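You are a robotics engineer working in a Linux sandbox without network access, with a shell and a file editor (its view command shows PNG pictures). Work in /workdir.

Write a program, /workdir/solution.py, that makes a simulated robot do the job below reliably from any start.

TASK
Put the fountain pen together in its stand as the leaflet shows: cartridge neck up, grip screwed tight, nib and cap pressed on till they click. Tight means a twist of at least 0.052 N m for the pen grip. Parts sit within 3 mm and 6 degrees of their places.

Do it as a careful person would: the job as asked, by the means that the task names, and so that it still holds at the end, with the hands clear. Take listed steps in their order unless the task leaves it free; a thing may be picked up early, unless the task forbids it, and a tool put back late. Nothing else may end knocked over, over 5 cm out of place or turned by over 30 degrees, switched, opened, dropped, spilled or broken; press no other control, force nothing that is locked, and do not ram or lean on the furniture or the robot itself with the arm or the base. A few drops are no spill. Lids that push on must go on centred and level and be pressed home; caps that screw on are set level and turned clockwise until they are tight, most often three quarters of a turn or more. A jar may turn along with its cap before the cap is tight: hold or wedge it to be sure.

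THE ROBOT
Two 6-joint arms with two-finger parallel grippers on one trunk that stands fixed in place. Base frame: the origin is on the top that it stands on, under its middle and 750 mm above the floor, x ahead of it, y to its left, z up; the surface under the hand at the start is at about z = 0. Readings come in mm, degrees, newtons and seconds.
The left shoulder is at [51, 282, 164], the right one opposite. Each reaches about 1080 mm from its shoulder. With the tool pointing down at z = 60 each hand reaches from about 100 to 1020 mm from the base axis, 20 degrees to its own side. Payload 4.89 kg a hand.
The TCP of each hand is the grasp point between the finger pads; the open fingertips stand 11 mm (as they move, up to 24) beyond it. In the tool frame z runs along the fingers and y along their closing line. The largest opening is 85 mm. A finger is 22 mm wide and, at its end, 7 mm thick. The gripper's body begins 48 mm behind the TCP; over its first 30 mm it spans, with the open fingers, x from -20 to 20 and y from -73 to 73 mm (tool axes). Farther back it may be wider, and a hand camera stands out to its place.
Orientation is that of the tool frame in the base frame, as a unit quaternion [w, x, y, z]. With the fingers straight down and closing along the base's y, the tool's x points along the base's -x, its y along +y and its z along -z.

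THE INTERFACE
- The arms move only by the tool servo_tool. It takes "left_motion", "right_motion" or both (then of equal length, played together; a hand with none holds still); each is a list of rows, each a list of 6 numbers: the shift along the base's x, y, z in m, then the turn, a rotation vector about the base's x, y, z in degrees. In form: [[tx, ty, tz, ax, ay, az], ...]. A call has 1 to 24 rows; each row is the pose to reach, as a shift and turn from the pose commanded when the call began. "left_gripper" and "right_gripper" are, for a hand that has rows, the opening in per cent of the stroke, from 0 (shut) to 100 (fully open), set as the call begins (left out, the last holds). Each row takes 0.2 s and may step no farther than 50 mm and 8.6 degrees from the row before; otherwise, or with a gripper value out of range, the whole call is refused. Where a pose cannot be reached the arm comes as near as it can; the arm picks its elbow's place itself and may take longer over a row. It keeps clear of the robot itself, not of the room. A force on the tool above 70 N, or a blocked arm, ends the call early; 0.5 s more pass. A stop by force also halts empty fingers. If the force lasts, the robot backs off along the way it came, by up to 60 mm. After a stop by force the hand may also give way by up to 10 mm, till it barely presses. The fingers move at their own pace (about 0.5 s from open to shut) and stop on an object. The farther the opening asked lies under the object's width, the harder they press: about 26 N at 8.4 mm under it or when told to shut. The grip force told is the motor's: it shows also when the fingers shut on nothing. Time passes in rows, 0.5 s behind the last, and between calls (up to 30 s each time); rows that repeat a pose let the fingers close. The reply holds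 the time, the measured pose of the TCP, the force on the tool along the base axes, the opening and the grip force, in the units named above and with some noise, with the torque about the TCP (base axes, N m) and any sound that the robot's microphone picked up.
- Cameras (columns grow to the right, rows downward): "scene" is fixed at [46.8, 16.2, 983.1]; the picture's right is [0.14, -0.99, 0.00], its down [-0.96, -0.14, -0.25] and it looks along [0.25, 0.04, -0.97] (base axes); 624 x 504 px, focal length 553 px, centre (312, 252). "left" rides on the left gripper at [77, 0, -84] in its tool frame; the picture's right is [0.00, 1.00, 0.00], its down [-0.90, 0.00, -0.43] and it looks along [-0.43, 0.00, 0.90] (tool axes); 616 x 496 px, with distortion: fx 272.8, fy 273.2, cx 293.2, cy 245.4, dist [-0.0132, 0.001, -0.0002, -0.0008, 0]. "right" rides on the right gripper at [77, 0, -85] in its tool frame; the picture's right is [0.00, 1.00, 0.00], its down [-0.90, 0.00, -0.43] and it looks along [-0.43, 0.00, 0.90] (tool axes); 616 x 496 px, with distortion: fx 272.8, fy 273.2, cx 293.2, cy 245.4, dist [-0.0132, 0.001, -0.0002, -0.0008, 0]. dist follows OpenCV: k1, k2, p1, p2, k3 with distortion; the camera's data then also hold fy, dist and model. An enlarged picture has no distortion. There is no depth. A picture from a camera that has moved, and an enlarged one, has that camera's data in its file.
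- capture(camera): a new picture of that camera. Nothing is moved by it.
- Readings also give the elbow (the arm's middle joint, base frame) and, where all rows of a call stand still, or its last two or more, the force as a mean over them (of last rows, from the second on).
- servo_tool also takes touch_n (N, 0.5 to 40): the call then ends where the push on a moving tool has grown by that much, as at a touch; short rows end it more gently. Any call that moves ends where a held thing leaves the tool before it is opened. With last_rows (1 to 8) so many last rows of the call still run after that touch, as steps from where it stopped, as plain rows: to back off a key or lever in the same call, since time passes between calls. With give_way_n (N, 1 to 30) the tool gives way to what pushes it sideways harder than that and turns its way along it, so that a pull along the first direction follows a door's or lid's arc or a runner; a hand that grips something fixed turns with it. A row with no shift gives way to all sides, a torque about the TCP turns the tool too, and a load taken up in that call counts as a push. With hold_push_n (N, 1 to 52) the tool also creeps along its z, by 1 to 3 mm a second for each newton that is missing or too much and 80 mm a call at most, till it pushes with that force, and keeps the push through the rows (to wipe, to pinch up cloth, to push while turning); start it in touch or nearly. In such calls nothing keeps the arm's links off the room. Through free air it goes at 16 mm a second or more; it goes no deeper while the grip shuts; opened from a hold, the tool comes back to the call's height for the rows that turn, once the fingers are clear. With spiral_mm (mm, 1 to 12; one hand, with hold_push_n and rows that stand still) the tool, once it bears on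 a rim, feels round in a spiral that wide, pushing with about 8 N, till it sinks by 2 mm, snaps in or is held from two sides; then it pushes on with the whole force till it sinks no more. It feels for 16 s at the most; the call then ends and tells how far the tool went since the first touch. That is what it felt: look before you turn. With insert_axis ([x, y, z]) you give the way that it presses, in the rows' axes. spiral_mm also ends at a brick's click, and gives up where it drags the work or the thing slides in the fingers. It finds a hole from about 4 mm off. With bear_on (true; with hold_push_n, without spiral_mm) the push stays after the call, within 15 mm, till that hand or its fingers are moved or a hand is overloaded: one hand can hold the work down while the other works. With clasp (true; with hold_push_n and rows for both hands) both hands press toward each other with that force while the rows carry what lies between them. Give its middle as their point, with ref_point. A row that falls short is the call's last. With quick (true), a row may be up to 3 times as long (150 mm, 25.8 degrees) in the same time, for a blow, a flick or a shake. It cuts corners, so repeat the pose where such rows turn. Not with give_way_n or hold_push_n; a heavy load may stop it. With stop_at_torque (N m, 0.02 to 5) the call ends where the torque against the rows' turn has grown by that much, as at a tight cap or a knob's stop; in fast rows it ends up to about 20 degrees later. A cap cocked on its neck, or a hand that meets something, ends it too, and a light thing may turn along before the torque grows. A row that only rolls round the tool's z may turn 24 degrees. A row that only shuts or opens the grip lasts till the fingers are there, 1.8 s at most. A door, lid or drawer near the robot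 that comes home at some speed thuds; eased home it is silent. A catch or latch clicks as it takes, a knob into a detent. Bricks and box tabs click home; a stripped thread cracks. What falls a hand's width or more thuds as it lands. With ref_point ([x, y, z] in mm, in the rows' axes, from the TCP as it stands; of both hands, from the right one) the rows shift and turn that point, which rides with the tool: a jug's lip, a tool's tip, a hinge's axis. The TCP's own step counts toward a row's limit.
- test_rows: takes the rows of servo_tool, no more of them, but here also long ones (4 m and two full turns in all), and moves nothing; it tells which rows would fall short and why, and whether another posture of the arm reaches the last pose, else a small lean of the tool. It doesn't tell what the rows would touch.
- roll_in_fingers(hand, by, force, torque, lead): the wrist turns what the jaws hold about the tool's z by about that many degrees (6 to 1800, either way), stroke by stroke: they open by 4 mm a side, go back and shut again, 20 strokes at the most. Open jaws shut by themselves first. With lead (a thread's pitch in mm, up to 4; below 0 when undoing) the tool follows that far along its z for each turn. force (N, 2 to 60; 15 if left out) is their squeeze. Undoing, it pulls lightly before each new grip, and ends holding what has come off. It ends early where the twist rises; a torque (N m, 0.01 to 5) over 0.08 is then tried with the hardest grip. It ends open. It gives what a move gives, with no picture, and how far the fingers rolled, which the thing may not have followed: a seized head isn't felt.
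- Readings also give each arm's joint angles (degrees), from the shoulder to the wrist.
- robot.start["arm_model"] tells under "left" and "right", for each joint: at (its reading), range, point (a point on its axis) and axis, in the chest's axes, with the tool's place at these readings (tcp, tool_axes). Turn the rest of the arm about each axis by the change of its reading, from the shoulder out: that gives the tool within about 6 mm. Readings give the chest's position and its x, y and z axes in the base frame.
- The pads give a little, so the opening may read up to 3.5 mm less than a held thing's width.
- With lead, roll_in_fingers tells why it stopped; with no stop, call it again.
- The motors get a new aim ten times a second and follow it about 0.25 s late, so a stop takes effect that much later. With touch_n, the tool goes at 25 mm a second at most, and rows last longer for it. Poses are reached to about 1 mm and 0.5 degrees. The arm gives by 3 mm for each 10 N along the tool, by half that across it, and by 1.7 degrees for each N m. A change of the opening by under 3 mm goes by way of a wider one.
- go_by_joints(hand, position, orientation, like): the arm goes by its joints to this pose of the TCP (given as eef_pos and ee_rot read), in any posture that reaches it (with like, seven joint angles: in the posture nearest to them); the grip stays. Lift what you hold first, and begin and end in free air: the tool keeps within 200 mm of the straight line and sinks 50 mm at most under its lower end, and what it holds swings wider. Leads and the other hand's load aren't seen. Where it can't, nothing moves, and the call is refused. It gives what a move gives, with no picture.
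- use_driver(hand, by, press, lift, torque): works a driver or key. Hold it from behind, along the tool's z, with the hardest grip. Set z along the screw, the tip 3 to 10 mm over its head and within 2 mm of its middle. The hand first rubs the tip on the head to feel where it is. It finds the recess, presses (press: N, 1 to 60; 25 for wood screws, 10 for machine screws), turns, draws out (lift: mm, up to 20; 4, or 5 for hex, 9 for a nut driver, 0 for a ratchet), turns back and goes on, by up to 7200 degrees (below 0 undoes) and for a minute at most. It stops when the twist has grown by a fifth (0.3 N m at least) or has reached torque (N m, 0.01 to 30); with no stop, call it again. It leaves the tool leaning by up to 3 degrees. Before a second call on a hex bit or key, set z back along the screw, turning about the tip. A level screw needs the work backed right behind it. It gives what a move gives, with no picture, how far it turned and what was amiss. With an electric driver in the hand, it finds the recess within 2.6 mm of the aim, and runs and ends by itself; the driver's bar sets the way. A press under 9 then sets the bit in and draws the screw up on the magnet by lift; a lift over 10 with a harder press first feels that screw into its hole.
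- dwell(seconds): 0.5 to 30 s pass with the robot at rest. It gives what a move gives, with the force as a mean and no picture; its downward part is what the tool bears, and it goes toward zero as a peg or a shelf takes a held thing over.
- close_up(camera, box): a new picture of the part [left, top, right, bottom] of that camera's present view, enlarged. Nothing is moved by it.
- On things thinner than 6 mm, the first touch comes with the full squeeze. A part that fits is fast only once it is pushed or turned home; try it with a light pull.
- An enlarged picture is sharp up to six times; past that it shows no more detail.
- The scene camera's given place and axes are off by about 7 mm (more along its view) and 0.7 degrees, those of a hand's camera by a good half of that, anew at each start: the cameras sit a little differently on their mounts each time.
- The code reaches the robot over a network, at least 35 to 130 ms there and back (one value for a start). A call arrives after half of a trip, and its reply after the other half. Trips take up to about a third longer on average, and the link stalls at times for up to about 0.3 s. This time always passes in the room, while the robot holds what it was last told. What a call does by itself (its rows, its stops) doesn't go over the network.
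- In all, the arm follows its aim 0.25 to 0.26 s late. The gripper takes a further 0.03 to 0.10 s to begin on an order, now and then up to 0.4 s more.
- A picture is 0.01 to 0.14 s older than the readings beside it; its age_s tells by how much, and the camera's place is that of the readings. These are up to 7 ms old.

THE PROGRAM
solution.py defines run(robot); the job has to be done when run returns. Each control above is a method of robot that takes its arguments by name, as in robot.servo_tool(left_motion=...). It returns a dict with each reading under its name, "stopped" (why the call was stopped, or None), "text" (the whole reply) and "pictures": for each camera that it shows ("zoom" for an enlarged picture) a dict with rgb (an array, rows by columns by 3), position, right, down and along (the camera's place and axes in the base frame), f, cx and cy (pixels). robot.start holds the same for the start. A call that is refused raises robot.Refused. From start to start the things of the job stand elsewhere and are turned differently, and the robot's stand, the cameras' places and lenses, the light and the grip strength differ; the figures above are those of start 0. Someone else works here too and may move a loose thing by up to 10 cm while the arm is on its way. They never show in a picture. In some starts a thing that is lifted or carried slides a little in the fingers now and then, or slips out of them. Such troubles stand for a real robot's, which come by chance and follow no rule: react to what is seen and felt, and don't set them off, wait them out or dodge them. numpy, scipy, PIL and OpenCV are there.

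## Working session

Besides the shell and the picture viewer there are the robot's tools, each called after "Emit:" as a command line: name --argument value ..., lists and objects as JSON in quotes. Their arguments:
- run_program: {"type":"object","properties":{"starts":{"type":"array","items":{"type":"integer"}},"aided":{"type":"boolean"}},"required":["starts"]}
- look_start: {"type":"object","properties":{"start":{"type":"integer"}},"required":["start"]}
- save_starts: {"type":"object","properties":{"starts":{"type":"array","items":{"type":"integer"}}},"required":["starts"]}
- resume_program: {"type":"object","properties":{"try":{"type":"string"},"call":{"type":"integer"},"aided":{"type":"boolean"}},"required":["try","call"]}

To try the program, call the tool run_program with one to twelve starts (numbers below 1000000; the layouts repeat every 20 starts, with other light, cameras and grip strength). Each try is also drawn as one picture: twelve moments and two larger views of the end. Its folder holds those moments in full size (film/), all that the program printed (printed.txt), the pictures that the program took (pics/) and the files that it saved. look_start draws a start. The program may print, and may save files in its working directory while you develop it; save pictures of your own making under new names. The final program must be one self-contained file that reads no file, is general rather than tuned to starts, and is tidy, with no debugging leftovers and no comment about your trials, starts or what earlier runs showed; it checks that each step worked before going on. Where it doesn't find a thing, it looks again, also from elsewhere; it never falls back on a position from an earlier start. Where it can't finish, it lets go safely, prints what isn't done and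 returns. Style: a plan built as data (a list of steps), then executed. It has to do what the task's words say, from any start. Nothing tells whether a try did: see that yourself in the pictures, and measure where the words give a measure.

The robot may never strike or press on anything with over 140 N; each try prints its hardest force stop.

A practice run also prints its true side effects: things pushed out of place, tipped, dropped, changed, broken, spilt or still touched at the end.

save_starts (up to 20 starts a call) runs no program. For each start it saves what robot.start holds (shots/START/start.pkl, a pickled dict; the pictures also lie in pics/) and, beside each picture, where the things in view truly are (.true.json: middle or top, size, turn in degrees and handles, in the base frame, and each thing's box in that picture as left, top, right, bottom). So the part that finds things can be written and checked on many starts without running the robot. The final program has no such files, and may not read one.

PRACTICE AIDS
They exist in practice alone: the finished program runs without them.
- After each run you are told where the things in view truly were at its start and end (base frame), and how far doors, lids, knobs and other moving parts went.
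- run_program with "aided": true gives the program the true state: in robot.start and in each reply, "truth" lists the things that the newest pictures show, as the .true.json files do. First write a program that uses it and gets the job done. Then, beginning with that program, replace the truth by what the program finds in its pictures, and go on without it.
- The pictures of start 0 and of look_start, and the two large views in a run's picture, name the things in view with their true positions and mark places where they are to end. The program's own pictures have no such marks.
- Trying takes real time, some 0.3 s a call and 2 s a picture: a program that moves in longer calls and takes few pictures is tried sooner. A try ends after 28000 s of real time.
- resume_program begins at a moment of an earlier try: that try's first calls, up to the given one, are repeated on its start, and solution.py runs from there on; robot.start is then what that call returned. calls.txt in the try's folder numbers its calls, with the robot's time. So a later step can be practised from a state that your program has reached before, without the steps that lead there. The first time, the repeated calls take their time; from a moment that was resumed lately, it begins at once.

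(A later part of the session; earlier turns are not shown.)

```bash
cd /workdir && cat src/45_survey.py src/50_robot.py src/60_bench.py src/70_moving.py
```

```text
# ---------------------------------------------------------------- finding things on the table

CELL = 3.0
TABLE_X, TABLE_Y = np.arange(-60, 520, CELL), np.arange(-480, 480, CELL)
TABLE = grid(TABLE_X, TABLE_Y, [0.0]).reshape(len(TABLE_X), len(TABLE_Y), 3)
SEEN, GREEN, ORANGE, DARK = range(4)


class Overview:
    """A wide picture as maps of how green, orange and dark it is against the table.
    `balls` (x, y, z, radius) mark where the robot itself is in the picture."""

    def __init__(self, view, balls):
        self.view, seen = view, np.ones(view.rgb.shape[:2], np.uint8)
        place, axes = view.camera()
        for ball in balls[(balls[:, :3] - place) @ axes[:, 2] > balls[:, 3] + 5]:
            rim = ball[:3] + (ball[3] + 3) * heading(np.arange(0, 360, 30.0)) @ facing(ball[:3] - place).T
            self.fill(seen, rim)
        level = np.log(cv2.GaussianBlur(view.rgb.astype(np.float32), (0, 0), 0.8) + 6)
        pixels = view.project(TABLE[50:130:3, 80:240:3])
        red, green, blue = np.moveaxis(level - np.median(
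            sample(level, pixels)[sample(seen, pixels) > 0] if sample(seen, pixels).any() else level[0], axis=0), -1, 0)
        light = (red + green + blue) / 3
        size = int(38 * view.f / place[2]) | 1
        around_it = cv2.morphologyEx(light, cv2.MORPH_CLOSE, cv2.getStructuringElement(cv2.MORPH_ELLIPSE, (size, size)))
        greenness, orangeness = green - (red + blue) / 2, red - blue
        darkness = around_it - light - orangeness - 4 * np.maximum(greenness, 0)
        self.maps = np.dstack([np.ones_like(light), np.clip(greenness, -0.04, 0.2), np.clip(orangeness, -0.1, 0.45),
                               np.clip(darkness, 0, 2)]) * seen[..., None]

    def fill(self, image, points):
        pixels = np.clip(self.view.project(points), -3000, 3000).astype(np.int32)
        cv2.fillConvexPoly(image, cv2.convexHull(pixels), (0,) * 4)

    def without(self, bodies):
        """A copy that is blind to these convex bodies, each given by points round it."""
        other = copy.copy(self)
        other.maps = self.maps.copy()
        for body in bodies:
            self.fill(other.maps, body)
        return other

    def at(self, points):
        return sample(self.maps, self.view.project(points))


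def facing(direction):
    """Axes whose z runs along this direction."""
    z = unit(direction)
    x = unit(np.cross(z, heading(0.0) if abs(z[2]) > 0.7 else UP))
    return np.column_stack([x, np.cross(z, x), z])


def contrast(overviews, channel, z, inside, outside):
    """For each cell of the table: how much stronger a tint is under one mask than under another."""
    maps = sum(overview.at(TABLE + z * UP) for overview in overviews)
    means = [cv2.filter2D(maps[..., channel], -1, mask, borderType=cv2.BORDER_CONSTANT)
             / np.maximum(cv2.filter2D(maps[..., SEEN], -1, mask, borderType=cv2.BORDER_CONSTANT), 0.8 * mask.sum())
             for mask in (inside.astype(np.float32), outside.astype(np.float32))]
    return means[0] - means[1]


def best_cell(scores):
    index = np.unravel_index(np.argmax(scores), scores.shape)
    return TABLE[index][:2], float(scores[index])


def best_view(overviews, x, y):
    """The picture that shows most of this place, from most nearly above."""
    patch = grid(around(x, 45, 15), around(y, 45, 15), [RACK_TOP])[None]
    return max(overviews, key=lambda o: 1000 * o.at(patch)[..., SEEN].mean() - level_distance(o.view.eye, (x, y))).view


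def find_leaflet(overviews):
    """The leaflet's (x, y, yaw), from the green stands printed on it."""
    marks = np.array(LEAFLET_STANDS, float)
    offsets = np.array([(-24, 0), (0, 0), (24, 0), (0, -8), (-51, 0), (51, 0), (-30, 72), (30, 72)], float)
    across, slant = (marks[:, None] + offsets).reshape(-1, 2).T
    weights = np.tile([1, 1, 1, 1, -1, -1, -1, -1], len(marks))

    def best(candidates):
        points = leaflet_points(candidates, across, slant)
        scores = sum(overview.at(points)[..., GREEN] @ weights for overview in overviews)
        return candidates[np.argmax(scores)], scores.max()

    (x, y, yaw), _ = best(grid(np.arange(250, 700, 14.0), np.arange(-400, 450, 18.0), np.arange(-122, -57, 8.0)))
    values, score = best(grid(around(x, 15, 3), around(y, 20, 4), around(yaw, 8, 2)))
    return values if score > 0.5 else None


def find_stand(overviews):
    distance = np.linalg.norm(grid(around(0, 66, CELL), around(0, 66, CELL)), axis=1).reshape(45, 45)
    (x, y), score = best_cell(contrast(overviews, GREEN, STAND_TOP, (distance > 12) & (distance < 41),
                                       (distance > 52) & (distance < 66)))
    if score < 0.05:
        return None
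    view = best_view(overviews, x, y)
    rough = search(view, STAND, standing(0), (around(x, 9, 1.5), around(y, 9, 1.5), around(0, 30, 3)))
    return refine([view], STAND, standing(0), rough, (5, 5, 8), reaches=(4, 2)).values


def find_rack(overviews, last_yaw=None):
    offsets = grid(around(0, 135, CELL), around(0, 135, CELL), [0.0]).reshape(91, 91, 3)
    found = []
    for yaw in np.arange(-180, 0, 6.0):
        outside = np.maximum(abs(offsets @ heading(yaw)) - RACK_LENGTH / 2, abs(offsets @ heading(yaw + 90)) - RACK_WIDTH / 2)
        found.append((*best_cell(contrast(overviews, ORANGE, RACK_TOP, outside < 0, (outside > 3) & (outside < 16))), yaw))
    (x, y), score, yaw = max(found, key=lambda item: item[1])
    if score < 0.1:
        return None
    view = best_view(overviews, x, y)
    rough = search(view, RACK, standing(0), (around(x, 9, 1.5), around(y, 9, 1.5), around(yaw, 5, 1)))
    x, y, yaw = refine([view], RACK, standing(0), rough, (5, 5, 3), reaches=(4, 2)).values
    if last_yaw is None:
        ends = np.array([[[x, y, z] + BARREL.slot * heading(way) for z in range(35, 70, 5)] for way in (yaw, yaw + 180)])
        last_yaw = yaw + 180 * np.argmin(sum(overview.at(ends)[..., ORANGE].sum(1) for overview in overviews))
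    return np.array([x, y, last_yaw + wrap(yaw - last_yaw, 180)])


def find_spots(overviews, heights, count):
    """The places that are darkest at these heights in all the pictures that show them."""
    seen, dark = np.moveaxis(np.array([
        sum(overview.at(TABLE + z * UP)[..., [SEEN, DARK]] for z in heights) / len(heights)
        for overview in overviews]), -1, 0)
    each = dark / np.maximum(seen, 0.5)
    scores = np.sqrt(each.sum(0) / np.maximum((seen > 0.4).sum(0), 1.6) * np.where(seen > 0.4, each, 1).min(0))
    scores, spots = cv2.GaussianBlur(scores.astype(np.float32), (0, 0), 0.8), []
    while len(spots) < count and scores.max() > 0.16:
        spots.append(np.r_[best_cell(scores)[0], 0])
        scores[np.linalg.norm(TABLE - spots[-1], axis=-1) < 25] = 0
    return spots



# ---------------------------------------------------------------- moving, feeling, looking

class Link:
    """The robot's controls, with the newest readings and whether a click has been heard."""

    def __init__(self, robot):
        self.robot, self.readings, self.clicked = robot, dict(robot.start), False

    def call(self, control, **arguments):
        try:
            reply = getattr(self.robot, control)(**arguments)
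        except self.robot.Refused as refusal:
            raise Trouble(f"{control} was refused: {refusal}") from refusal
        self.readings.update({name: value for name, value in reply.items() if name != "pictures"})
        self.clicked |= any(line.startswith("heard") and ("snap" in line or "click" in line)
                            for line in reply["text"].splitlines())
        return reply

    def picture(self, camera, window):
        return self.call("close_up", camera=camera, box=[float(edge) for edge in window])["pictures"]["zoom"]


@dataclass
class Hold:
    """A part in the fingers: its foot and axes in the tool frame."""
    part: Part
    foot: np.ndarray
    axes: np.ndarray

    @classmethod
    def of(cls, part, pose, tcp, tool):
        return cls(part, (pose[0] - tcp) @ tool, tool.T @ pose[1])

    def balls(self):
        part = self.part
        ends = [self.foot + height * self.axes[:, 2] for height in (part.radius, part.shape.length - part.radius)]
        return beads(*ends, part.radius)

    def pose(self, tcp, axes):
        return tcp + axes @ self.foot, axes @ self.axes

    def tool_for(self, origin, axes):
        """The tool's pose(s) with the part at this pose or these poses."""
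        tool = axes @ self.axes.T
        return origin - tool @ self.foot, tool


class Arm:
    """One arm with its gripper and hand camera."""

    def __init__(self, link, hand):
        self.link, self.hand, self.mount, self.hold = link, hand, Mount(), None
        self.misses = []    # poses that it has fallen short of
        lens = link.robot.start["pictures"][hand]
        self.f, self.centre, self.size = lens["f"], np.array([lens["cx"], lens["cy"]]), np.array(lens["rgb"].shape[1::-1])

    def reading(self, name):
        return np.array(self.link.readings[f"{self.hand}_{name}"], float)

    @property
    def tcp(self):
        return self.reading("eef_pos")

    @property
    def axes(self):
        w, x, y, z = self.reading("ee_rot")
        return Rotation.from_quat([x, y, z, w]).as_matrix()

    @property
    def pose(self):
        return self.tcp, self.axes

    @property
    def opening(self):
        return float(self.reading("gripper_width"))

    @property
    def foot(self):
        """The place of the held part's foot."""
        return self.hold.pose(*self.pose)[0]

    @property
    def wrist_roll(self):
        return float(roll_of(self.hand, *self.pose))

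    def rows_to(self, places, axes):
        tcp, now = self.pose
        return [[*map(float, (place - tcp) / 1000), *map(float, turn_between(now, r))] for place, r in zip(places, axes)]

    def play(self, rows, opening=None, **options):
        """Runs rows; tells why they were stopped, if they were."""
        if opening is not None:
            options[f"{self.hand}_gripper"] = float(np.clip(opening / 0.85, 0, 100))
        stopped = self.link.call("servo_tool", **{f"{self.hand}_motion": rows}, **options)["stopped"]
        if self.hold and (self.opening < 0.6 * self.hold.part.width or "left the" in (stopped or "")):
            name, self.hold = self.hold.part.name, None
            raise Trouble(f"the {name} has slipped out of the fingers")
        return stopped

    def fell_short(self, tcp, axes):
        self.misses.append((tcp, axes))
        return NoWay(f"the {self.hand} arm cannot get to {np.round(tcp)}")

    def follow(self, way, step=40.0, opening=None):
        """Goes through these poses on straight ways."""
        legs = [sweep(self.hand, a, b, step) for a, b in zip([self.pose] + way, way)]
        places, axes = (np.concatenate([leg[k][1:] for leg in legs]) for k in (0, 1))
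        for first in range(0, len(places), 21):
            rows = self.rows_to(places[first:first + 21], axes[first:first + 21])
            if self.play(rows + rows[-1:], opening) or np.linalg.norm(self.tcp - places[first + len(rows) - 1]) > 8:
                raise self.fell_short(*way[-1])

    def shift(self, by, step=40.0, **options):
        """Moves by a vector without turning; tells why it was stopped, if it was."""
        count = int(np.clip(np.ceil(np.linalg.norm(by) / step), 1, 24))
        return self.play([[*map(float, np.asarray(by) * (i + 1) / count / 1000), 0.0, 0.0, 0.0]
                          for i in range(count)], **options)

    def settle(self, tcp, tolerance=0.45):
        """Nudges the TCP until it reads as at this place; the joints stick, so each stop scatters."""
        for attempt in range(8):
            error = tcp - self.tcp
            if np.hypot(*error[:2]) < tolerance + 0.04 * attempt and abs(error[2]) < 0.9:
                return
            self.shift(error * (0.8 if attempt == 0 else 0.5))
        if np.linalg.norm(tcp - self.tcp) > 2:
            raise self.fell_short(tcp, self.axes)

    def roll(self, by, step, **options):
        """Turns about the tool's z, clockwise from above; tells why it was stopped, if it was."""
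        count = int(np.ceil(abs(by) / step))
        return self.play([[0.0, 0.0, 0.0, *map(float, self.axes[:, 2] * by * (i + 1) / count)]
                          for i in range(count)], **options)

    def twist(self, count):
        """The mean of some readings of the torque that works against a clockwise turn."""
        readings = []
        for _ in range(count):
            self.link.call("dwell", seconds=0.5)
            readings.append(-self.reading("wrist_torque") @ self.axes[:, 2])
        return float(np.mean(readings))

    def set_opening(self, opening):
        self.play([[0.0] * 6] * 3, opening)

    def look(self, point=None, radius=None):
        """A picture of what lies within `radius` of `point`, or of the camera's whole field."""
        window = [0, 0, *self.size]
        if point is not None:
            tcp, axes = self.pose
            local = (point - tcp - axes @ CAMERA_PLACE) @ axes @ CAMERA_AXES - self.mount.error[:3]
            depth = max(local[2], 20.0)
            half = self.size / self.size[1] * np.clip(self.f * radius / depth, self.size[1] / 12, self.size[1] / 2)
            middle = np.clip(self.centre + self.f * local[:2] / depth, half, self.size - half)
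            window = [*(middle - half), *(middle + half)]
        opening = self.opening
        return View(self.link.picture(self.hand, window), self.mount, self.pose,
                    [body(lambda points: in_gripper(points, opening), *self.pose)])

    def balls(self):
        """The arm, the hand and what it holds as balls in the base frame."""
        tcp, axes = self.pose
        hand = np.vstack([hand_balls(self.opening)] + ([self.hold.balls()] if self.hold else []))
        return np.vstack([np.column_stack([tcp + hand[:, :3] @ axes.T, hand[:, 3]])]
                         + [beads(*link) for link in arm_links(self.hand, tcp, axes[:, 2])[1]])

# ---------------------------------------------------------------- what is known of the table

def box(origin, axes, length, width, height):
    """The corners of a box that stands on this origin."""
    return origin + grid([-length / 2, length / 2], [-width / 2, width / 2], [0, height]) @ axes.T


class Bench:
    """Where things were last seen.  Leaflet, stand and rack are (x, y, yaw); parts are (foot, axes)."""

    def __init__(self):
        self.leaflet = self.stand = self.rack = None
        self.racked = [part for part in PARTS if part is not GRIP]
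        self.loose = {}     # parts on the table
        self.in_pen = {}    # parts that have been put in, with their turn against the stand and height over their seat
        self.stale = True   # whether something has been missed where it was
        self.lost_near = None   # where a part went missing

    def pose_of(self, part):
        if part in self.in_pen:
            spin, height = self.in_pen[part]
            return standing(part.seat_z + height)(self.stand + [0, 0, spin])
        return self.slot_of(part) if part in self.racked and self.rack is not None else self.loose.get(part)

    def slot_of(self, part):
        origin, axes = standing(part.rack_z)(self.rack)
        return origin + part.slot * axes[:, 0], axes

    def placed(self, without=None):
        return [(part, *self.pose_of(part)) for part in PARTS if part is not without and self.pose_of(part) is not None]

    def note(self, part, pose):
        """Takes in where a part has just been seen."""
        if part in self.racked:
            self.rack[:2] += (pose[0] - self.slot_of(part)[0])[:2]
        elif part in self.loose:
            self.loose[part] = pose

    def forget(self, part):
        self.loose.pop(part, None)
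        self.in_pen.pop(part, None)
        self.racked = [other for other in self.racked if other is not part]

    def mouth(self):
        """The height of the top of the stand or of the pen in it."""
        return max([STAND_TOP] + [part.seat_z + part.shape.length for part in self.in_pen])

    def highest(self):
        """The height of the tallest thing that the hand has to pass over."""
        unseen = GRIP.shape.length if self.lost_near is None else STAND_TOP + CARTRIDGE.shape.length
        return max([unseen] + [origin[2] + part.shape.length * axes[2, 2] for part, origin, axes in self.placed()])

    def rack_block(self):
        return block(self.rack * [1, 1, 0], self.rack[2], RACK_LENGTH + 2, RACK_WIDTH + 2, RACK_TOP)

    def stand_block(self):
        return cylinder(self.stand * [1, 1, 0], UP, STAND_TOP, 48.5)

    def ground(self, points):
        """The height of the table, the rack or the stand at these places."""
        points = points * [1, 1, 0] + UP
        return np.maximum(RACK_TOP * (self.rack_block()(points) < 0), STAND_TOP * (self.stand_block()(points) < 0))

    def obstacles(self, without=()):
        if self.leaflet is None:
            return [block(np.array([500.0, 0, 0]), -90, 1400, 800, LEAFLET_TOP + 10)]
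        found = [block(self.leaflet * [1, 1, 0], self.leaflet[2], LEAFLET_WIDTH + 24, LEAFLET_DEPTH + 20,
                       LEAFLET_TOP + 10, LEAFLET_LEAN)]
        if self.rack is not None:
            found += [self.rack_block(), cylinder(self.rack * [1, 1, 0], UP, PEG_TOP, 5)]
        if self.stand is not None:
            found.append(self.stand_block())
        return found + [cylinder(origin, axes[:, 2], part.shape.length, part.radius)
                        for part, origin, axes in self.placed() if part not in without]

    def covers(self, without=None):
        """The bodies that may hide a part, the stand or the rack from a camera."""
        found = [below(-0.3)] + [body(part.shape.contains, origin, axes) for part, origin, axes in self.placed(without)]
        if without in self.racked:
            found.append(below(RACK_TOP - 0.3))
        return found + [below(STAND_TOP - 0.3)] * (without in self.in_pen)

    def leaflet_hull(self):
        board = leaflet_points(self.leaflet, np.array([-1, 1, 1, -1]) * (LEAFLET_WIDTH / 2 + 10), np.array([-8, -8, 305, 305]))
        return np.vstack([board, board * [1, 1, 0]])

    def holder_hulls(self):
        """Points round the stand and round the rack."""
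        ring = self.stand * [1, 1, 0] + 52 * heading(np.arange(0, 360, 30.0))
        return [np.vstack([ring, ring + STAND_TOP * UP]),
                box(*standing(0)(self.rack), RACK_LENGTH + 8, RACK_WIDTH + 8, RACK_TOP)]

    def part_hulls(self):
        return [box(origin, axes, 2 * part.radius + 6, 2 * part.radius + 6, part.shape.length + 3)
                for part, origin, axes in self.placed()]


# ---------------------------------------------------------------- getting about

ROOM = 2.0          # the least gap that the hand keeps from things
SPREAD = 16.0       # how much wider than a part the fingers open


class Mover:
    """Moves one arm at a time over the table, with the other one out of its way."""

    def __init__(self, robot):
        self.link, self.bench = Link(robot), Bench()
        self.arms = {hand: Arm(self.link, hand) for hand in HANDS}
        self.arm, self.parked = self.arms["left"], set()

    def gaps(self, hand, tcp, axes, opening, without=(), hold=None):
        """The clearance of poses of one arm; if it is not the one in use, once that one is parked."""
        other = self.arms[HANDS[1 - HANDS.index(hand)]]
        place, tool = swung_out(other.hand, *PARKING[-1]) if other is self.arm else other.pose
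        obstacles = [capsule(*link) for link in arm_links(other.hand, place, tool[:, 2])[1]]
        obstacles += [capsule(place, place - 100 * tool[:, 2], 110), *self.bench.obstacles(without)]
        return clearance(hand, tcp, axes, opening, obstacles, hold and hold.balls())

    def room(self, hand, tcp, axes, opening, without=(), hold=None):
        """The clearance of poses to choose from; none near a pose that the arm has fallen short of."""
        gaps = self.gaps(hand, tcp, axes, opening, without, hold)
        for place, tool in self.arms[hand].misses:
            gaps[(np.linalg.norm(tcp - place, axis=1) < 25) & (axes[..., 0] @ tool[:, 0] > 0.8)] = -99
        return gaps

    def travel(self, pose, opening=None):
        arm = self.arm
        width = max(arm.opening, opening or 0)
        way = find_route(arm.hand, arm.pose, pose,
                         lambda tcp, axes: self.gaps(arm.hand, tcp, axes, width, hold=arm.hold))
        if way is None:
            raise arm.fell_short(*pose)
        arm.follow(way[1:], step=25.0 if arm.hold else 40.0, opening=opening)

    def lowest(self, tcp, axes):
        """The height of the lowest point of the hand, and of what it holds, at this pose."""
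        balls = np.vstack([hand_balls(0)] + ([self.arm.hold.balls()] if self.arm.hold else []))
        return float(np.min(tcp[2] + balls[:, :3] @ axes[2] - balls[:, 3]))

    def over(self, tcp, axes):
        """This pose, lifted until the hand and what it holds are over all the parts."""
        return tcp + max(self.bench.highest() + 15 - self.lowest(tcp, axes), 0) * UP, axes

    def rise(self):
        """Lifts the hand straight up, slowly at first, until it is over all the parts."""
        arm = self.arm
        top, axes = self.over(*arm.pose)
        if top[2] - arm.tcp[2] > 35:
            arm.follow([(arm.tcp + 30 * UP, axes)], step=8.0)
            arm.follow([(top, axes)], step=25.0)
        elif top[2] - arm.tcp[2] > 1:
            arm.follow([(top, axes)], step=8.0)

    def switch_to(self, hand):
        """Parks the arm in use at its side and brings this one over the table."""
        arm = self.arm
        if arm.hand != hand and arm.hand not in self.parked:
            self.rise()
            swing = SIDE[arm.hand] * bearing(arm_plane(arm.hand, arm.tcp, arm.axes[:, 2])[0])
            way = [swung_out(arm.hand, *stop) for stop in PARKING if stop[0] > min(swing, 60) - 15]
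            self.travel(way[0])
            arm.follow(way[1:])
            self.parked.add(arm.hand)
        self.arm = self.arms[hand]
        if hand in self.parked:
            self.parked.remove(hand)
            self.arm.follow([swung_out(hand, *stop) for stop in PARKING[-2::-1]])

    def clear_the_view(self):
        for arm in self.arms.values():
            if arm.hand not in self.parked:
                arm.follow([(np.r_[arm.tcp[:2], HIGH], arm.axes)])
        self.switch_to("right")

    def hover_near(self, place, yaw=None, height=0):
        """Goes to where the camera looks down on this place, if it can toward `yaw`;
        tells whether there is room for that."""
        arm, yaws = self.arm, np.arange(-180, 180, 15.0)
        axes = np.array([pointing_down(way) for way in yaws])
        turns = abs(wrap(yaws - (bearing(-arm.axes[:, 0]) if yaw is None else yaw)))
        for ahead, extra in itertools.product((20, 60, -40), (5, 65)):
            tcp = np.r_[place[:2], self.over(np.zeros(3), axes[0])[0][2] + height + extra] + ahead * heading(yaws)
            gaps = self.room(arm.hand, tcp, axes, max(arm.opening, 30), hold=arm.hold)
            if gaps.max() > 12:
                best = np.argmax(np.where(gaps > 12, np.minimum(gaps, 18) - turns / 15, -99))
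                self.travel((tcp[best], axes[best]), opening=None if arm.hold else 30)
                return True
        return False
```

```bash
cd /workdir && cat src/75_looking.py
```

```text
# ---------------------------------------------------------------- looking

SURE = 0.55         # the support from which a fit counts as the thing itself
SURVEYS = (((300, 170, 380, -25), (300, 140, 330, 25.5), (300, -140, 330, 25.5)),   # x, y, z and lean of the tool
           ((300, 0, 420, -25), (230, 0, 360, 25.5), (330, 0, 400, 12)))


def spins(shape, reach, step=4):
    """The turns about its axis at which a shape is tried."""
    return around(0, reach if shape.lines else min(reach, 30 * shape.hexagon), step)


def bore_is_on_top(view, fit, shape):
    """Above 0 if the end of a lying tube that faces the camera is its top and hollow, or its foot and shut."""
    axis, half = fit.axes[:, 2], shape.length / 2
    side = np.sign((view.eye - fit.origin) @ axis - half)
    points = fit.origin + (1 + side) * half * axis + np.outer([-6.8, 0, 6.8], unit(np.cross(axis, UP)))
    light = cv2.GaussianBlur(view.rgb.mean(2).astype(np.float32), (0, 0), 1)
    left, middle, right = np.log(sample(light, view.project(points)[None])[0] + 6)
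    return side * ((left + right) / 2 - middle - 0.17)


class Looker(Mover):
    """Keeps what is known of the table up to date with the hand cameras."""

    def use(self, hand):
        self.switch_to(hand)
        if not self.arm.mount.calibrated:
            self.calibrate()

    def overview(self, point=None, radius=None):
        balls = [arm.balls() for arm in self.arms.values()] + [beads(*part) for part in TRUNK]
        return Overview(self.arm.look(point, radius), np.vstack(balls))

    def lost(self):
        """The parts whose place is not known."""
        hold = self.arm.hold
        return [part for part in PARTS if self.bench.pose_of(part) is None and not (hold and hold.part is part)]

    def survey(self):
        """Finds the leaflet, the stand, the rack and the lost parts, from more places if need be."""
        bench, overviews, missing = self.bench, [], "leaflet"
        self.rise()
        for stops in SURVEYS:
            for x, y, z, lean in stops:
                with contextlib.suppress(NoWay):
                    self.travel((np.array([x, y, z + 40.0 * bool(self.arm.hold)]), turn([0, lean, 0]) @ pointing_down(0)))
                    overviews.append(self.overview())
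            leaflet = find_leaflet(overviews) if overviews else None
            if leaflet is None:
                continue
            bench.leaflet = leaflet
            table = [overview.without([bench.leaflet_hull()]) for overview in overviews]
            stand, rack = find_stand(table), find_rack(table, None if bench.rack is None else bench.rack[2])
            if stand is None or rack is None:
                missing = "stand" if stand is None else "rack"
                continue
            if bench.stand is not None:
                stand[2] = bench.stand[2] + wrap(stand[2] - bench.stand[2], 60)
            bench.stand, bench.rack = stand, rack
            if not self.arm.mount.calibrated:
                self.calibrate()
                bench.rack = rack if (again := find_rack(table, rack[2])) is None else again
            for part in self.lost():
                if not (self.find_in_rack(part) or self.find_in_pen(part) or self.find_loose(part, table)):
                    missing = part.name
                    break
            else:
                bench.stale, bench.lost_near = False, None
                return
        raise Trouble(f"the {missing} is not to be seen")

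    def dark_spots(self, overviews):
        """The places where a loose part may be: first those round where one went missing."""
        bench, closer = self.bench, []
        if bench.lost_near is not None:
            for _ in range(3):
                if self.hover_near(bench.lost_near, bearing(-self.arm.axes[:, 0]) + 120, height=90):
                    closer.append(self.overview(bench.lost_near, 130).without([bench.leaflet_hull(), *bench.part_hulls()]))
        if closer:
            yield from find_spots(closer, [bench.ground(TABLE)[..., None] + z for z in (3, 6, 10)], 8)
        table = [overview.without(bench.holder_hulls() + bench.part_hulls()) for overview in overviews]
        yield from find_spots(table, (6, 14, 22, 30), 6)

    def find_loose(self, part, overviews):
        """Looks closely at the dark spots for a part that stands, lies or leans there."""
        bench, shape = self.bench, part.shape
        for spot in self.dark_spots(overviews):
            _dbg("spot", part.name, spot)
            if not self.hover_near(spot):
                continue
            levels = np.unique(bench.ground(spot + grid(around(0, 36, 12), around(0, 36, 12), [0])))
            view = self.arm.look(spot + (bench.ground(spot) + 15) * UP, shape.length + 8)
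            fits = [self.fit_standing(view, part, *standing(z)(spot), 14) for z in levels]
            fit = max(fits, key=lambda fit: fit.support * (abs(bench.ground(fit.origin + 8 * UP) - fit.origin[2]) < 1 or 0.8))
            _dbg("standing", np.round(fit.origin), round(fit.support, 2))
            if fit.support < 0.7:
                rests = [(z + part.width / 2, 0) for z in levels]
                rests += [(part.width / 2 + 0.19 * shape.length, slope) for slope in (-22, 22) if len(levels) > 1]
                fits = [self.fit_lying(view, part, spot + z * UP, slope) for z, slope in rests]
                fits.sort(key=lambda fit: -fit.support)
                _dbg("lying", [round(f.support, 2) for f in fits])
                if fits[0].support > max(fit.support, 0.4):
                    fit = self.look_at_ends(view, part, fits[:3])
            if fit.support > SURE:
                bench.loose[part] = fit.origin, fit.axes
                return True
        return False

    def fit_lying(self, view, part, spot, slope):
        """Finds a part that lies through this spot, with its middle at the spot's height."""
        shape, covers, placement = part.shape, self.covers(part), lying(spot, part.shape.length, slope)
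        along, across, yaw = search(view, shape, placement, (
            around(0, shape.length / 2, 2), around(0, 9, 1.3), around(0, 180, 4)), covers, 1.2 * view.pixels_per_mm(spot))
        origin, axes = placement(search(view, shape, placement, (
            around(along, 3, 0.6), around(across, 1.5, 0.5), around(yaw, 3, 1)), covers))
        placement = near(origin, axes, shape.length / 2, axes[:, 1])
        rough = search(view, shape, placement, (
            [0], around(0, 0.6, 0.3), around(0, 1, 0.5), [0], [0], spins(shape, 180, 10)), covers)
        return refine([view], shape, placement, rough, (0.3, 2, 2, 3, 1, 3), covers)

    def look_at_ends(self, view, part, fits):
        """Looks at a lying part from both ends, to tell its height and which end is its top."""
        shape, covers, views, half = part.shape, self.covers(part), [view], part.shape.length / 2
        axis = fits[0].axes[:, 2]
        middle = fits[0].origin + half * axis
        for outward in (axis, -axis):
            if self.hover_near(middle + (half + 40) * outward, bearing(-outward)):
                views.append(self.arm.look(middle, half + 20))

        def refitted(fit, flip):
            axes = fit.axes @ turn([flip, 0, 0])
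            origin = fit.origin + half * (fit.axes[:, 2] - axes[:, 2])
            placement = near(origin, axes, half, np.cross(axes[:, 2], UP))
            fit = refine(views, shape, placement, np.zeros(6), (5, 3, 3, 3, 8, 5), covers, (16, 8, 4, 3, 2))
            fit.support = np.mean([refine([one], shape, placement, fit.values, np.ones(6), covers, (4, 2)).support
                                   for one in views])
            return fit

        better = [refitted(fit, flip) for fit in fits for flip in (0, 180)]
        _dbg("ends", len(views), [(round(f.support, 2), np.round(f.origin).tolist(), np.round(f.axes[:, 2], 2).tolist()) for f in better])
        fit = max(better, key=lambda fit: fit.support)
        _dbg("bore", [round(bore_is_on_top(one, fit, shape), 2) for one in views[1:]])
        if part is BARREL and sum(bore_is_on_top(one, fit, shape) for one in views[1:]) < 0:
            return refitted(fit, 180)
        return fit

    def find_in_pen(self, part):
        bench = self.bench
        if len(bench.in_pen) == PARTS.index(part):
            bench.in_pen[part] = 0.0, 0.0
            if self.hover_near(bench.stand) and self.height_in_pen(part) is not None:
                return True
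            bench.forget(part)
        return False

    def find_in_rack(self, part):
        bench = self.bench
        bench.racked.append(part)
        if self.hover_near(bench.slot_of(part)[0]) and self.see(part, 6):
            return True
        bench.forget(part)
        return False

    def calibrate(self):
        """Looks at the stand from several sides and heights, and fits the camera's mount to its outline."""
        arm, bench, views = self.arm, self.bench, []
        rolls = np.arange(-160, 161, 10.0)
        for share, ahead, rise in ((0.5, 0, 60), (0.0, 45, 0), (0.25, 40, 110), (0.75, 20, 0), (1.0, 45, 110)):
            centre = np.tile(np.r_[bench.stand[:2], bench.highest() + 45 + rise], (len(rolls), 1))
            axes = tool_axes(arm.hand, centre, np.tile(-UP, (len(rolls), 1)), rolls)
            tcp = centre - ahead * axes[..., 0]
            free = np.flatnonzero(self.room(arm.hand, tcp, axes, 30) > 15)
            if len(free):
                choice = free[round(share * (len(free) - 1))]
                with contextlib.suppress(NoWay):
                    self.travel((tcp[choice], axes[choice]), opening=30)
                    views.append(arm.look(np.r_[bench.stand[:2], STAND_TOP], 62))
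        if len(views) < 3:
            raise Trouble(f"the {arm.hand} camera cannot be brought over the stand")
        arm.mount.error = np.zeros(6)
        arm.mount.offset = np.mean([v.given_place - v.pose[0] - v.pose[1] @ CAMERA_PLACE for v in views], axis=0)
        fit = refine(views, STAND, standing(0), bench.stand, (8, 8, 5), bench.covers(),
                     reaches=(40, 20, 10, 5, 3, 2), calibrate=True)
        if fit.support < 0.85:
            arm.mount.error = np.zeros(6)
            raise Missed("the stand's outline is not where it was seen before")
        bench.stand, arm.mount.calibrated = fit.values, True

    def covers(self, part=None):
        """The bodies that may hide this part, or the stand, from the camera."""
        hold = self.arm.hold
        held = [body(hold.part.shape.contains, *hold.pose(*self.arm.pose))] if hold and hold.part is not part else []
        return self.bench.covers(part) + held

    def see_stand(self):
        """Checks from where the hand is that the stand has not been moved, and takes its exact place."""
        bench, view = self.bench, self.arm.look(np.r_[self.bench.stand[:2], STAND_TOP], 62)
        fit = refine([view], STAND, standing(0), bench.stand, (4, 4, 4), self.covers(), reaches=(16, 8, 3, 2))
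        if fit.support < 0.8:
            x, y, yaw = bench.stand
            rough = search(view, STAND, standing(0), (around(x, 5, 0.5), around(y, 5, 0.5), around(yaw, 30, 2)), self.covers())
            fit = max(fit, refine([view], STAND, standing(0), rough, (4, 4, 4), self.covers()), key=lambda f: f.support)
        if fit.support < SURE:
            raise Missed("the stand is not where it was")
        bench.stand = fit.values

    def fit_standing(self, view, part, origin, axes, reach):
        """Finds a part within reach of this pose, at the same height; it may lean a little in a hole."""
        shape, covers = part.shape, self.covers(part)
        placement = near(origin, axes, shape.length, view.given_axes[:, 0])
        places = around(0, reach, 2.4 / view.pixels_per_mm(origin))
        rough = search(view, shape, placement, (places, places, [0], [0], [0], spins(shape, 20, 20)), covers)
        rough = search(view, shape, placement, (
            around(rough[0], 0.6, 0.3), around(rough[1], 0.6, 0.3), [0], around(0, 3, 1) if origin[2] > 1 else [0],
            [0], spins(shape, 28 if part in self.bench.racked else 180)), covers)
        return refine([view], shape, placement, rough, (2, 2, 0.01, 0.5, 0.2, 5), covers)

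    def see(self, part, reach):
        """The pose of a standing part, if it is within reach of where it was."""
        origin, axes = self.bench.pose_of(part)
        view = self.arm.look(origin + 0.6 * part.shape.length * UP, 32 + reach)
        fit = self.fit_standing(view, part, origin, axes, reach)
        _dbg("see", part.name, np.round(fit.values, 1), round(fit.support, 2))
        return (fit.origin, fit.axes) if fit.support > SURE else None

    def see_mouth(self, part):
        """The middle of the opening that this part goes into or over."""
        self.see_stand()
        if part is BARREL:
            return self.bench.stand[:2]
        base = GRIP if part in (NIB, CAP) else BARREL
        if (pose := self.see(base, 3)) is None:
            raise Missed(f"the {base.name} is not to be seen in the stand")
        return (pose[0] + base.shape.length * pose[1][:, 2])[:2]

    def height_in_pen(self, part):
        """How far over its seat a part stands on the stand's axis, or None if it is not seen there."""
        self.see_stand()
        bench, shape, covers = self.bench, part.shape, self.covers(part)
        spin = bench.in_pen[part][0]
        origin, axes = standing(part.seat_z)(bench.stand + [0, 0, spin])
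        view = self.arm.look(origin + 0.7 * shape.length * UP, 36)
        placement = near(origin, axes, 0, view.given_axes[:, 0])
        rough = search(view, shape, placement, (
            [0], around(0, 1.5, 0.25), np.arange(-4, 12, 0.3), [0], [0], spins(shape, 28)), covers)
        fit = refine([view], shape, placement, rough, (0.1, 1, 2, 0.5, 0.2, 5), covers)
        _dbg("height", part.name, np.round(fit.values, 1), round(fit.support, 2))
        if fit.support < SURE:
            return None
        bench.in_pen[part] = spin, fit.values[2]
        return fit.values[2]

    def see_hold(self, carried):
        """Measures how the part sits in the fingers.  They may have turned it as they shut;
        once it has been carried, it may also have slid or tipped in them.  Tells whether it is
        still held well."""
        arm, part = self.arm, self.arm.hold.part
        shape, covers, (origin, axes) = part.shape, self.covers(part), arm.hold.pose(*arm.pose)
        view = arm.look(origin + 0.55 * shape.length * axes[:, 2], 16 + 0.2 * shape.length)
        placement = near(origin, axes, (arm.tcp + 14 * arm.axes[:, 2] - origin) @ axes[:, 2], arm.axes[:, 1])
        rough = search(view, shape, placement, (
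            [0], around(0, 1, 0.25), np.arange(-20, 10, 0.4), [0], around(0, 8, 0.5), [0]) if carried else (
            around(0, 1.5, 0.25), around(0, 1.5, 0.25), [0], [0], [0], [0]), covers)
        rough = search(view, shape, placement, (
            *(around(x, 0.2, 0.2) for x in rough[:2]), *([x] for x in rough[2:5]), spins(shape, 44)), covers)
        slid = abs(rough[2]) > 1.4
        same, changed = (
            refine([view], shape, placement, start, (1, 1, slide, 0.7, 1 if carried else 0.1, 4), covers, (12, 6, 3, 2))
            for start, slide in ((np.zeros(6), 0.02), (rough * [1, 1, slid, 1, 1, 1], 2 if slid else 0.02)))
        _dbg("hold", part.name, np.round(same.values, 1), round(same.support, 2), np.round(changed.values, 1), round(changed.support, 2))
        fit = changed if changed.support > same.support + 0.03 else same
        arm.hold = Hold.of(part, (fit.origin, fit.axes), *arm.pose)
        return abs(fit.values[2]) < 7 and abs(fit.values[4]) < 5
```

```bash
cd /workdir && cat src/80_job.py
```

```text
# ---------------------------------------------------------------- the job

TIGHT = 0.052       # N m; the least twist that counts as tight
SET_OVER = {BARREL: 0.5, CARTRIDGE: 0.0, GRIP: 3.0, NIB: 3.0, CAP: 3.0}    # how far over its seat a part is set


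class Job(Looker):
    def __init__(self, robot):
        super().__init__(robot)
        self.setbacks = Counter()   # how often an arm has failed to take a part

    # ---- taking a part and letting it go

    def grasps(self, part, origin, axes):
        """The ways to hold a standing part from above, with how much each is to be avoided."""
        if part.shape.hexagon:
            turns = np.arange(30, 390, 60)
        else:
            turns = np.add.outer([90, 270], around(0, 30, 15) if part is CAP else np.arange(-90, 90, 10)).ravel()
        for by, higher in itertools.product(turns, (0, 5) if part is GRIP else (0,)):
            tcp = origin + (part.hold + higher) * axes[:, 2]
            hidden_front = abs(wrap(by - 90)) / 30 + abs(wrap(by - 90, 180)) / 15 if part.shape.lines else 0
            yield Hold.of(part, (origin, axes), tcp, pointing_down(bearing(axes[:, 0]) + by)), higher / 2 + hidden_front

    def slanted_grasps(self, part, origin, axes):
        """The ways to hold a lying part aslant, by the pads' lower corners, so that it can be stood up."""
        along = axes[:, 2]
        across = unit(np.cross(UP, along))
        over = np.cross(along, across)
        corner = origin + (part.hold - TIP + 5.5) * along - (part.width / 2 - 1.2) * over
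        for slant, side in itertools.product((30, 45, 60), (across, -across)):
            ahead, rear = turn(slant * across) @ -over, turn(slant * across) @ along
            tool = np.column_stack([np.cross(side, ahead), side, ahead])
            yield Hold.of(part, (origin, axes), corner - TIP * ahead - 11 * rear, tool), abs(slant - 45) / 10

    def seats(self, hand, hold):
        """The tool's poses with the held part in its seat, turned each way that fits, and their clearance."""
        part = hold.part
        turns = np.arange(0, 360, 15.0 if part in (CARTRIDGE, GRIP) else 60.0)
        tcp, axes = hold.tool_for(*standing(self.goal(hold))(self.bench.stand + np.outer(turns, [0, 0, 1])))
        gaps = [self.room(hand, tcp + z * UP, axes, part.width + SPREAD, PARTS) for z in (-3, 50, 100)]
        return turns, tcp, axes, np.minimum.reduce(gaps)

    @staticmethod
    def goal(hold):
        """The height to which a part's foot is lowered; for the cartridge, the fingers stay over the barrel."""
        part = hold.part
        if part is not CARTRIDGE:
            return part.seat_z + SET_OVER[part]
        return max(part.seat_z, part.entry_z + 2.5 + TIP - np.linalg.norm(hold.foot))

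    def choose_grasp(self, part, origin, axes, hands=HANDS):
        """The arm and the hold that leave the most room, at the part and if possible where it goes."""
        holds, costs = zip(*(self.grasps if is_upright(axes) else self.slanted_grasps)(part, origin, axes))
        tcp, tools = map(np.array, zip(*[hold.tool_for(origin, axes) for hold in holds]))
        without, options = PARTS if part in self.bench.in_pen else [part], []
        for hand in hands:
            gaps = np.minimum.reduce([self.room(hand, tcp + z * UP, tools, part.width + SPREAD, without)
                                      for z in (0, 20, 45, 90)])
            if is_upright(axes):
                after = self.seats(hand, holds[0])[-1].max()
            else:
                after = np.array([self.free_places(hand, hold)[-1].max() for hold in holds])
            scores = (np.minimum(gaps, 12) + np.where(after > ROOM, np.minimum(after, 15), -40) - np.array(costs)
                      - abs(roll_of(hand, tcp, tools)) / 80 + 6 * (hand == self.arm.hand) - 8 * self.setbacks[hand, part])
            options += [(score, hand, hold) for score, gap, hold in zip(scores, gaps, holds) if gap > ROOM]
        if not options:
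            raise Missed(f"there is no room to take hold of the {part.name}")
        return max(options, key=lambda option: option[0])[1:]

    def take(self, part):
        """Grips a standing part from above."""
        bench = self.bench
        hand, hold = self.choose_grasp(part, *bench.pose_of(part))
        self.setbacks[hand, part] += 1
        self.use(hand)
        arm = self.arm
        self.travel(self.over(*hold.tool_for(*bench.pose_of(part))), part.width + SPREAD)
        if part in bench.in_pen:
            self.height_in_pen(part)
        for _ in range(3):
            if (pose := self.see(part, 9)) is None:
                bench.forget(part)
                raise Missed(f"the {part.name} is not where it was")
            bench.note(part, pose)
            hold = self.choose_grasp(part, *pose, hands=[hand])[1]
            tcp, axes = hold.tool_for(*pose)
            turned = angle_between(axes[:, 0], arm.axes[:, 0])
            self.travel((np.r_[tcp[:2], arm.tcp[2]], axes))
            if turned < 35 or not part.shape.lines:
                break
        arm.follow([(tcp + (part.shape.length - part.hold + TIP + 6) * UP, axes)], step=20.0)
        if arm.shift(tcp - arm.tcp, step=5.0, touch_n=6):
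            raise Missed("the fingers met something on their way down")
        if (pose := self.see(part, 4)) is None:
            raise Missed(f"the {part.name} is not between the fingers")
        arm.settle(hold.tool_for(*pose)[0])
        self.close_on(part, pose)
        self.setbacks[hand, part] -= 1

    def close_on(self, part, pose):
        arm = self.arm
        arm.play([[0.0] * 6] * 5, opening=0)
        if abs(arm.opening - part.width) > 2.8:
            raise Missed(f"the fingers shut to {arm.opening:.1f} mm, which is not the {part.name}'s width")
        arm.hold = Hold.of(part, pose, *arm.pose)

    def take_lying(self, part):
        """Picks up a lying part."""
        pose = self.bench.pose_of(part)
        hand, hold = self.choose_grasp(part, *pose)
        self.setbacks[hand, part] += 1
        self.use(hand)
        arm, (tcp, axes) = self.arm, hold.tool_for(*pose)
        _dbg("lying grasp", hand, np.round(tcp), np.round(axes[:, 2], 2), round(axes[2, 0], 2))
        self.travel(self.over(tcp, axes), part.width + SPREAD)
        self.bench.forget(part)
        arm.follow([(tcp + 25 * UP, axes)], step=20.0)
        if arm.shift(tcp + 2 * UP - arm.tcp, step=5.0, touch_n=6):
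            raise Missed("the fingers met something on their way down")
        arm.settle(tcp)
        self.close_on(part, pose)
        self.setbacks[hand, part] -= 1
        self.rise()

    def fetch(self, part):
        """Gets a part into the fingers, straight; one that lies is stood up first."""
        if not is_upright(self.bench.pose_of(part)[1]):
            self.take_lying(part)
            self.set_down()
        self.take(part)
        self.see_hold(carried=False)
        self.bench.forget(part)
        self.rise()

    def let_go(self):
        arm = self.arm
        arm.hold = None
        arm.set_opening(min(arm.opening + SPREAD, 40))
        self.rise()

    def free_places(self, hand, hold):
        """Places (x, y, yaw) on the table for a held part, best first, with the tool's poses and their clearance."""
        spots = grid(np.arange(130, 400, 25.0), np.arange(-250, 251, 25.0), [0.0])
        free = np.minimum.reduce([obstacle(spots + 15 * UP) for obstacle in self.bench.obstacles()])
        spots = spots[np.argsort(np.linalg.norm(spots - [240, 0, 0], axis=1) / 10 - np.minimum(free, 60))[:20]]
        places = np.array([[x, y, yaw] for x, y, _ in spots for yaw in range(0, 360, 20)])
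        tcp, axes = hold.tool_for(*standing(0)(places))
        gaps = [self.room(hand, tcp + z * UP, axes, hold.part.width + SPREAD) for z in (0, 45, 110)]
        return places, tcp, axes, np.minimum.reduce(gaps)

    def set_down(self):
        """Stands the held part on a free place of the table."""
        arm, bench, hold = self.arm, self.bench, self.arm.hold
        places, tcp, axes, gaps = self.free_places(arm.hand, hold)
        best = np.argmax(np.minimum(gaps, 12) - np.arange(len(gaps)) / 200 - abs(roll_of(arm.hand, tcp, axes)) / 200)
        if gaps[best] < ROOM:
            raise Trouble(f"there is no room to set the {hold.part.name} down")
        self.travel(self.over(tcp[best], axes[best]))
        arm.follow([hold.tool_for(*standing(20)(places[best]))], step=12.0)
        if arm.shift(-24 * UP, step=1.0, touch_n=2.5):
            arm.shift(UP)
        bench.loose[hold.part] = standing(0)([*arm.foot[:2], places[best, 2]])
        self.let_go()

    # ---- the steps

    def put_in(self, part):
        """Fetches a part and lowers it into the stand or onto the pen."""
        bench = self.bench
        if part in bench.in_pen:
            return
        self.link.clicked = False
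        self.fetch(part)
        arm = self.arm
        turns, tcp, axes, gaps = self.seats(arm.hand, arm.hold)
        if gaps.max() < ROOM:
            raise Trouble(f"the {arm.hand} arm has no room at the stand")
        best = np.argmax(np.minimum(gaps, 14) - abs(roll_of(arm.hand, tcp, axes)) / 60
                         + 8 * (gaps > 4) * (NIB in bench.in_pen and turns == bench.in_pen[NIB][0]))
        mouth = bench.mouth()
        self.travel(self.over(tcp[best] + (mouth + 34 - self.goal(arm.hold)) * UP, axes[best]))
        centre = self.see_mouth(part)
        if not self.see_hold(carried=True):
            raise Trouble(f"the {part.name} has slid far in the fingers")
        arm.follow([arm.hold.tool_for(*standing(mouth + 9)([*centre, bench.stand[2] + turns[best]]))], step=12.0)
        self.feel_in(centre, mouth)
        self.see_stand()
        bench.in_pen[part] = turns[best], 0.0

    def feel_in(self, centre, mouth):
        """Lowers the held part to its goal.  Where it meets a rim, it is lifted and set down again
        a little to the side, in a widening pattern."""
        arm, part, goal = self.arm, self.arm.hold.part, self.goal(self.arm.hold)
        for gain, z in zip((1, 0.5, 0.35), np.linspace(mouth + 6, max(part.entry_z + 2.5, goal), 3)):
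            arm.shift(np.r_[gain * (centre - arm.foot[:2]), min(z - arm.foot[2], -1)], step=3.0, touch_n=4)
        aim = centre
        for tap in range(30):
            for _ in range(5):
                left = arm.foot[2] - goal
                if left < 1 or arm.shift(-min(left, 24) * UP, step=1.0, touch_n=8 if part is BARREL else 3):
                    break
            _dbg("tap", part.name, tap, np.round(arm.foot[2], 1), np.round(np.r_[arm.foot[:2] - centre, 0] @ arm.axes, 2)[:2])
            if (left := arm.foot[2] - goal) < 2:
                return
            last, aim = aim, centre + 0.3 * np.sqrt(tap) * heading(137.5 * tap)[:2]
            aside = 0.35 * (last - arm.foot[:2]) + aim - last
            arm.play([[0, 0, 0.002, 0, 0, 0], [*map(float, aside / 1000), 0.0025, 0, 0, 0]])
        raise Trouble(f"the {part.name} stopped {left:.0f} mm short of its place")

    def hold_in_pen(self, part):
        """Takes hold of a part on the pen again, if it has been let go."""
        if self.arm.hold is None:
            self.take(part)

    def leave(self, part):
        """Lets go of a part in the pen and checks by sight that it is in its seat."""
        bench = self.bench
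        if self.arm.hold:
            self.let_go()
        elif not self.hover_near(bench.stand):
            raise Trouble("the camera cannot be brought over the stand")
        height = self.height_in_pen(part)
        if height is None and self.hover_near(bench.stand, bearing(self.arm.axes[:, 1])):
            height = self.height_in_pen(part)
        if height is None:
            bench.forget(part)
            raise Missed(f"the {part.name} is not to be seen in its place")
        if height > 4:
            pose = bench.pose_of(part)
            bench.forget(part)
            bench.loose[part] = pose
            raise Trouble(f"the {part.name} stands {height:.0f} mm too high")

    def stroke(self):
        """The wrist's rolls between which the hand can turn freely over the pen, in clockwise order."""
        arm, rolls = self.arm, np.arange(160, -161, -5.0)
        tcp = np.tile(arm.tcp, (len(rolls), 1))
        axes = tool_axes(arm.hand, tcp, np.tile(-UP, (len(rolls), 1)), rolls)
        if turn_between(axes[0], axes[1])[2] > 0:
            rolls, axes = rolls[::-1], axes[::-1]
        free = self.gaps(arm.hand, tcp, axes, GRIP.width + 12, PARTS) > ROOM
        first = last = int(np.argmin(abs(rolls - arm.wrist_roll)))
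        while first > 0 and free[first - 1]:
            first -= 1
        while last < len(rolls) - 1 and free[last + 1]:
            last += 1
        return rolls[first], rolls[last]

    def screw_tight(self, part):
        """Turns the grip clockwise, stroke by stroke, until the measured twist says that it is tight."""
        self.hold_in_pen(part)
        arm, (begin, end) = self.arm, self.stroke()
        _dbg("screw", begin, end)
        if abs(end - begin) < 60:
            self.setbacks[arm.hand, part] += 3
            raise Trouble(f"the {arm.hand} hand has no room to turn the {part.name}")
        sense, turned = np.sign(end - begin), 0.0
        place, axes = np.r_[arm.foot[:2], part.seat_z + 2], arm.hold.pose(*arm.pose)[1]
        tcp = place + part.hold * UP
        while turned < 1800:
            if (end - arm.wrist_roll) * sense < 40:
                arm.hold = None
                arm.set_opening(part.width + 12)
                arm.follow([(tcp, tool_axes(arm.hand, tcp, -UP, begin))])
                arm.settle(tcp)
                self.close_on(part, (place, axes))
            before, step = arm.wrist_roll, 10 if turned < 800 else 4
            stopped = arm.roll(min((end - before) * sense - 20, 165, 24 * step), step, hold_push_n=4, stop_at_torque=0.07)
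            turned += (arm.wrist_roll - before) * sense
            _dbg("turned", round(turned), np.round(arm.tcp, 1), arm.reading("contact_force"), arm.reading("wrist_torque")[2], stopped and stopped[:60])
            if (stopped or arm.twist(2) > 0.7 * TIGHT) and self.tighten():
                return
        raise Trouble(f"the {part.name} does not get tight")

    def tighten(self):
        """Turns on in small steps to the thread's end, bearing down so that the stand stays put;
        tells whether the twist that it took is enough."""
        arm, twists = self.arm, []
        while len(twists) < 3 or len(twists) < 9 and np.mean(twists[-2:]) < 2 * TIGHT:
            arm.roll(2, 1, hold_push_n=5)
            twists.append(arm.twist(3))
            _dbg("twist", round(twists[-1], 3), round(arm.wrist_roll, 1), arm.tcp[2], arm.reading("contact_force"))
        if np.mean(twists[-3:]) < 1.3 * TIGHT:
            return False
        arm.roll(-7, 2)     # the barrel goes back to the middle of its play in the stand
        arm.shift(UP)
        return True

    def face_front(self, part):
        """Turns a part on the pen back to face its corner of the stand, if it has twisted in the fingers."""
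        arm = self.arm
        self.see_hold(carried=False)
        origin, axes = arm.hold.pose(*arm.pose)
        error = wrap(bearing(self.bench.pose_of(part)[1][:, 0]) - bearing(axes[:, 0]))
        _dbg("face", part.name, round(error, 1))
        if abs(error) > (3 if part is CAP else 8):
            arm.follow([arm.hold.tool_for(origin + UP, turn(error * UP) @ axes)])

    def press_home(self, part):
        """Pushes the part down in small steps until it has clicked and bears on its seat."""
        self.hold_in_pen(part)
        arm, link, push = self.arm, self.link, 0.0
        for _ in range(16):
            if not link.clicked:
                self.face_front(part)
            arm.play([[0, 0, -0.0015, 0, 0, 0]] * 3)
            push = arm.reading("contact_force")[2]
            _dbg("press", round(arm.foot[2], 1), arm.reading("contact_force"), link.clicked)
            if push > (7 if link.clicked else 20) or arm.foot[2] < part.seat_z - 5:
                break
        arm.shift(max(0.3 * push, 0.5) * UP)
        if not link.clicked:
            raise Trouble(f"the {part.name} did not click under a push of {push:.0f} N")

    def withdraw(self):
        self.rise()
        self.travel(swung_out(self.arm.hand, *PARKING[0]))

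    # ---- when a step has not worked

    def recover(self):
        """Looks over the table again if something was missed, and gets the hand free."""
        bench, hold = self.bench, self.arm.hold
        if self.lost() and bench.lost_near is None:
            bench.lost_near = self.arm.tcp * [1, 1, 0]
        if hold is None or hold.part in bench.in_pen:
            self.let_go()
        self.rise()
        if bench.stale or self.lost():
            self.link.call("dwell", seconds=2)
            self.survey()
        if self.arm.hold:
            self.set_down()

    def give_up(self):
        """Sets down what is held and takes the hand away."""
        for action in (self.set_down, self.let_go, self.withdraw):
            hold = self.arm.hold
            if action != self.set_down or hold and hold.part not in self.bench.in_pen:
                with contextlib.suppress(Trouble):
                    action()


@dataclass(frozen=True)
class Step:
    what: str
    action: object
    parts: tuple = ()


PLAN = [
    Step("lift the hands and swing the left arm aside", Job.clear_the_view),
    Step("find the stand, the rack and the parts", Job.survey),
    Step("stand the barrel in the stand", Job.put_in, (BARREL,)),
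    Step("let go of the barrel and check it", Job.leave, (BARREL,)),
    Step("put the cartridge into the barrel, neck up", Job.put_in, (CARTRIDGE,)),
    Step("let go of the cartridge and check it", Job.leave, (CARTRIDGE,)),
    Step("set the grip on the barrel", Job.put_in, (GRIP,)),
    Step("screw the grip tight", Job.screw_tight, (GRIP,)),
    Step("let go of the grip and check it", Job.leave, (GRIP,)),
    Step("set the nib into the grip", Job.put_in, (NIB,)),
    Step("press the nib on till it clicks", Job.press_home, (NIB,)),
    Step("let go of the nib and check it", Job.leave, (NIB,)),
    Step("set the cap over the nib", Job.put_in, (CAP,)),
    Step("press the cap on till it clicks", Job.press_home, (CAP,)),
    Step("let go of the cap and check it", Job.leave, (CAP,)),
    Step("take the hands clear", Job.withdraw),
]
PATIENCE = 6        # how many troubles one part may give before the job is left unfinished


def run(robot):
    job, troubles, index, troubled = Job(robot), Counter(), 0, False
    _DEV["arms"] = job.arms
    while index < len(PLAN):
        step = PLAN[index]
        _NOTE[0] = step.what
        try:
            if troubled and step.parts:
                job.recover()
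            step.action(job, *step.parts)
            index, troubled = index + 1, False
        except Trouble as trouble:
            print(f"Trying to {step.what}: {trouble}.")
            _dbg("TROUBLE", trouble)
            job.bench.stale |= isinstance(trouble, Missed)
            troubles[step.parts] += 1
            if troubles[step.parts] > PATIENCE:
                job.give_up()
                print("Not done: " + "; ".join(step.what for step in PLAN[index:-1]) + ".")
                return
            troubled = True
            if step.parts:
                index = next(k for k, other in enumerate(PLAN) if other.parts == step.parts)
    print("The pen is put together.")
```

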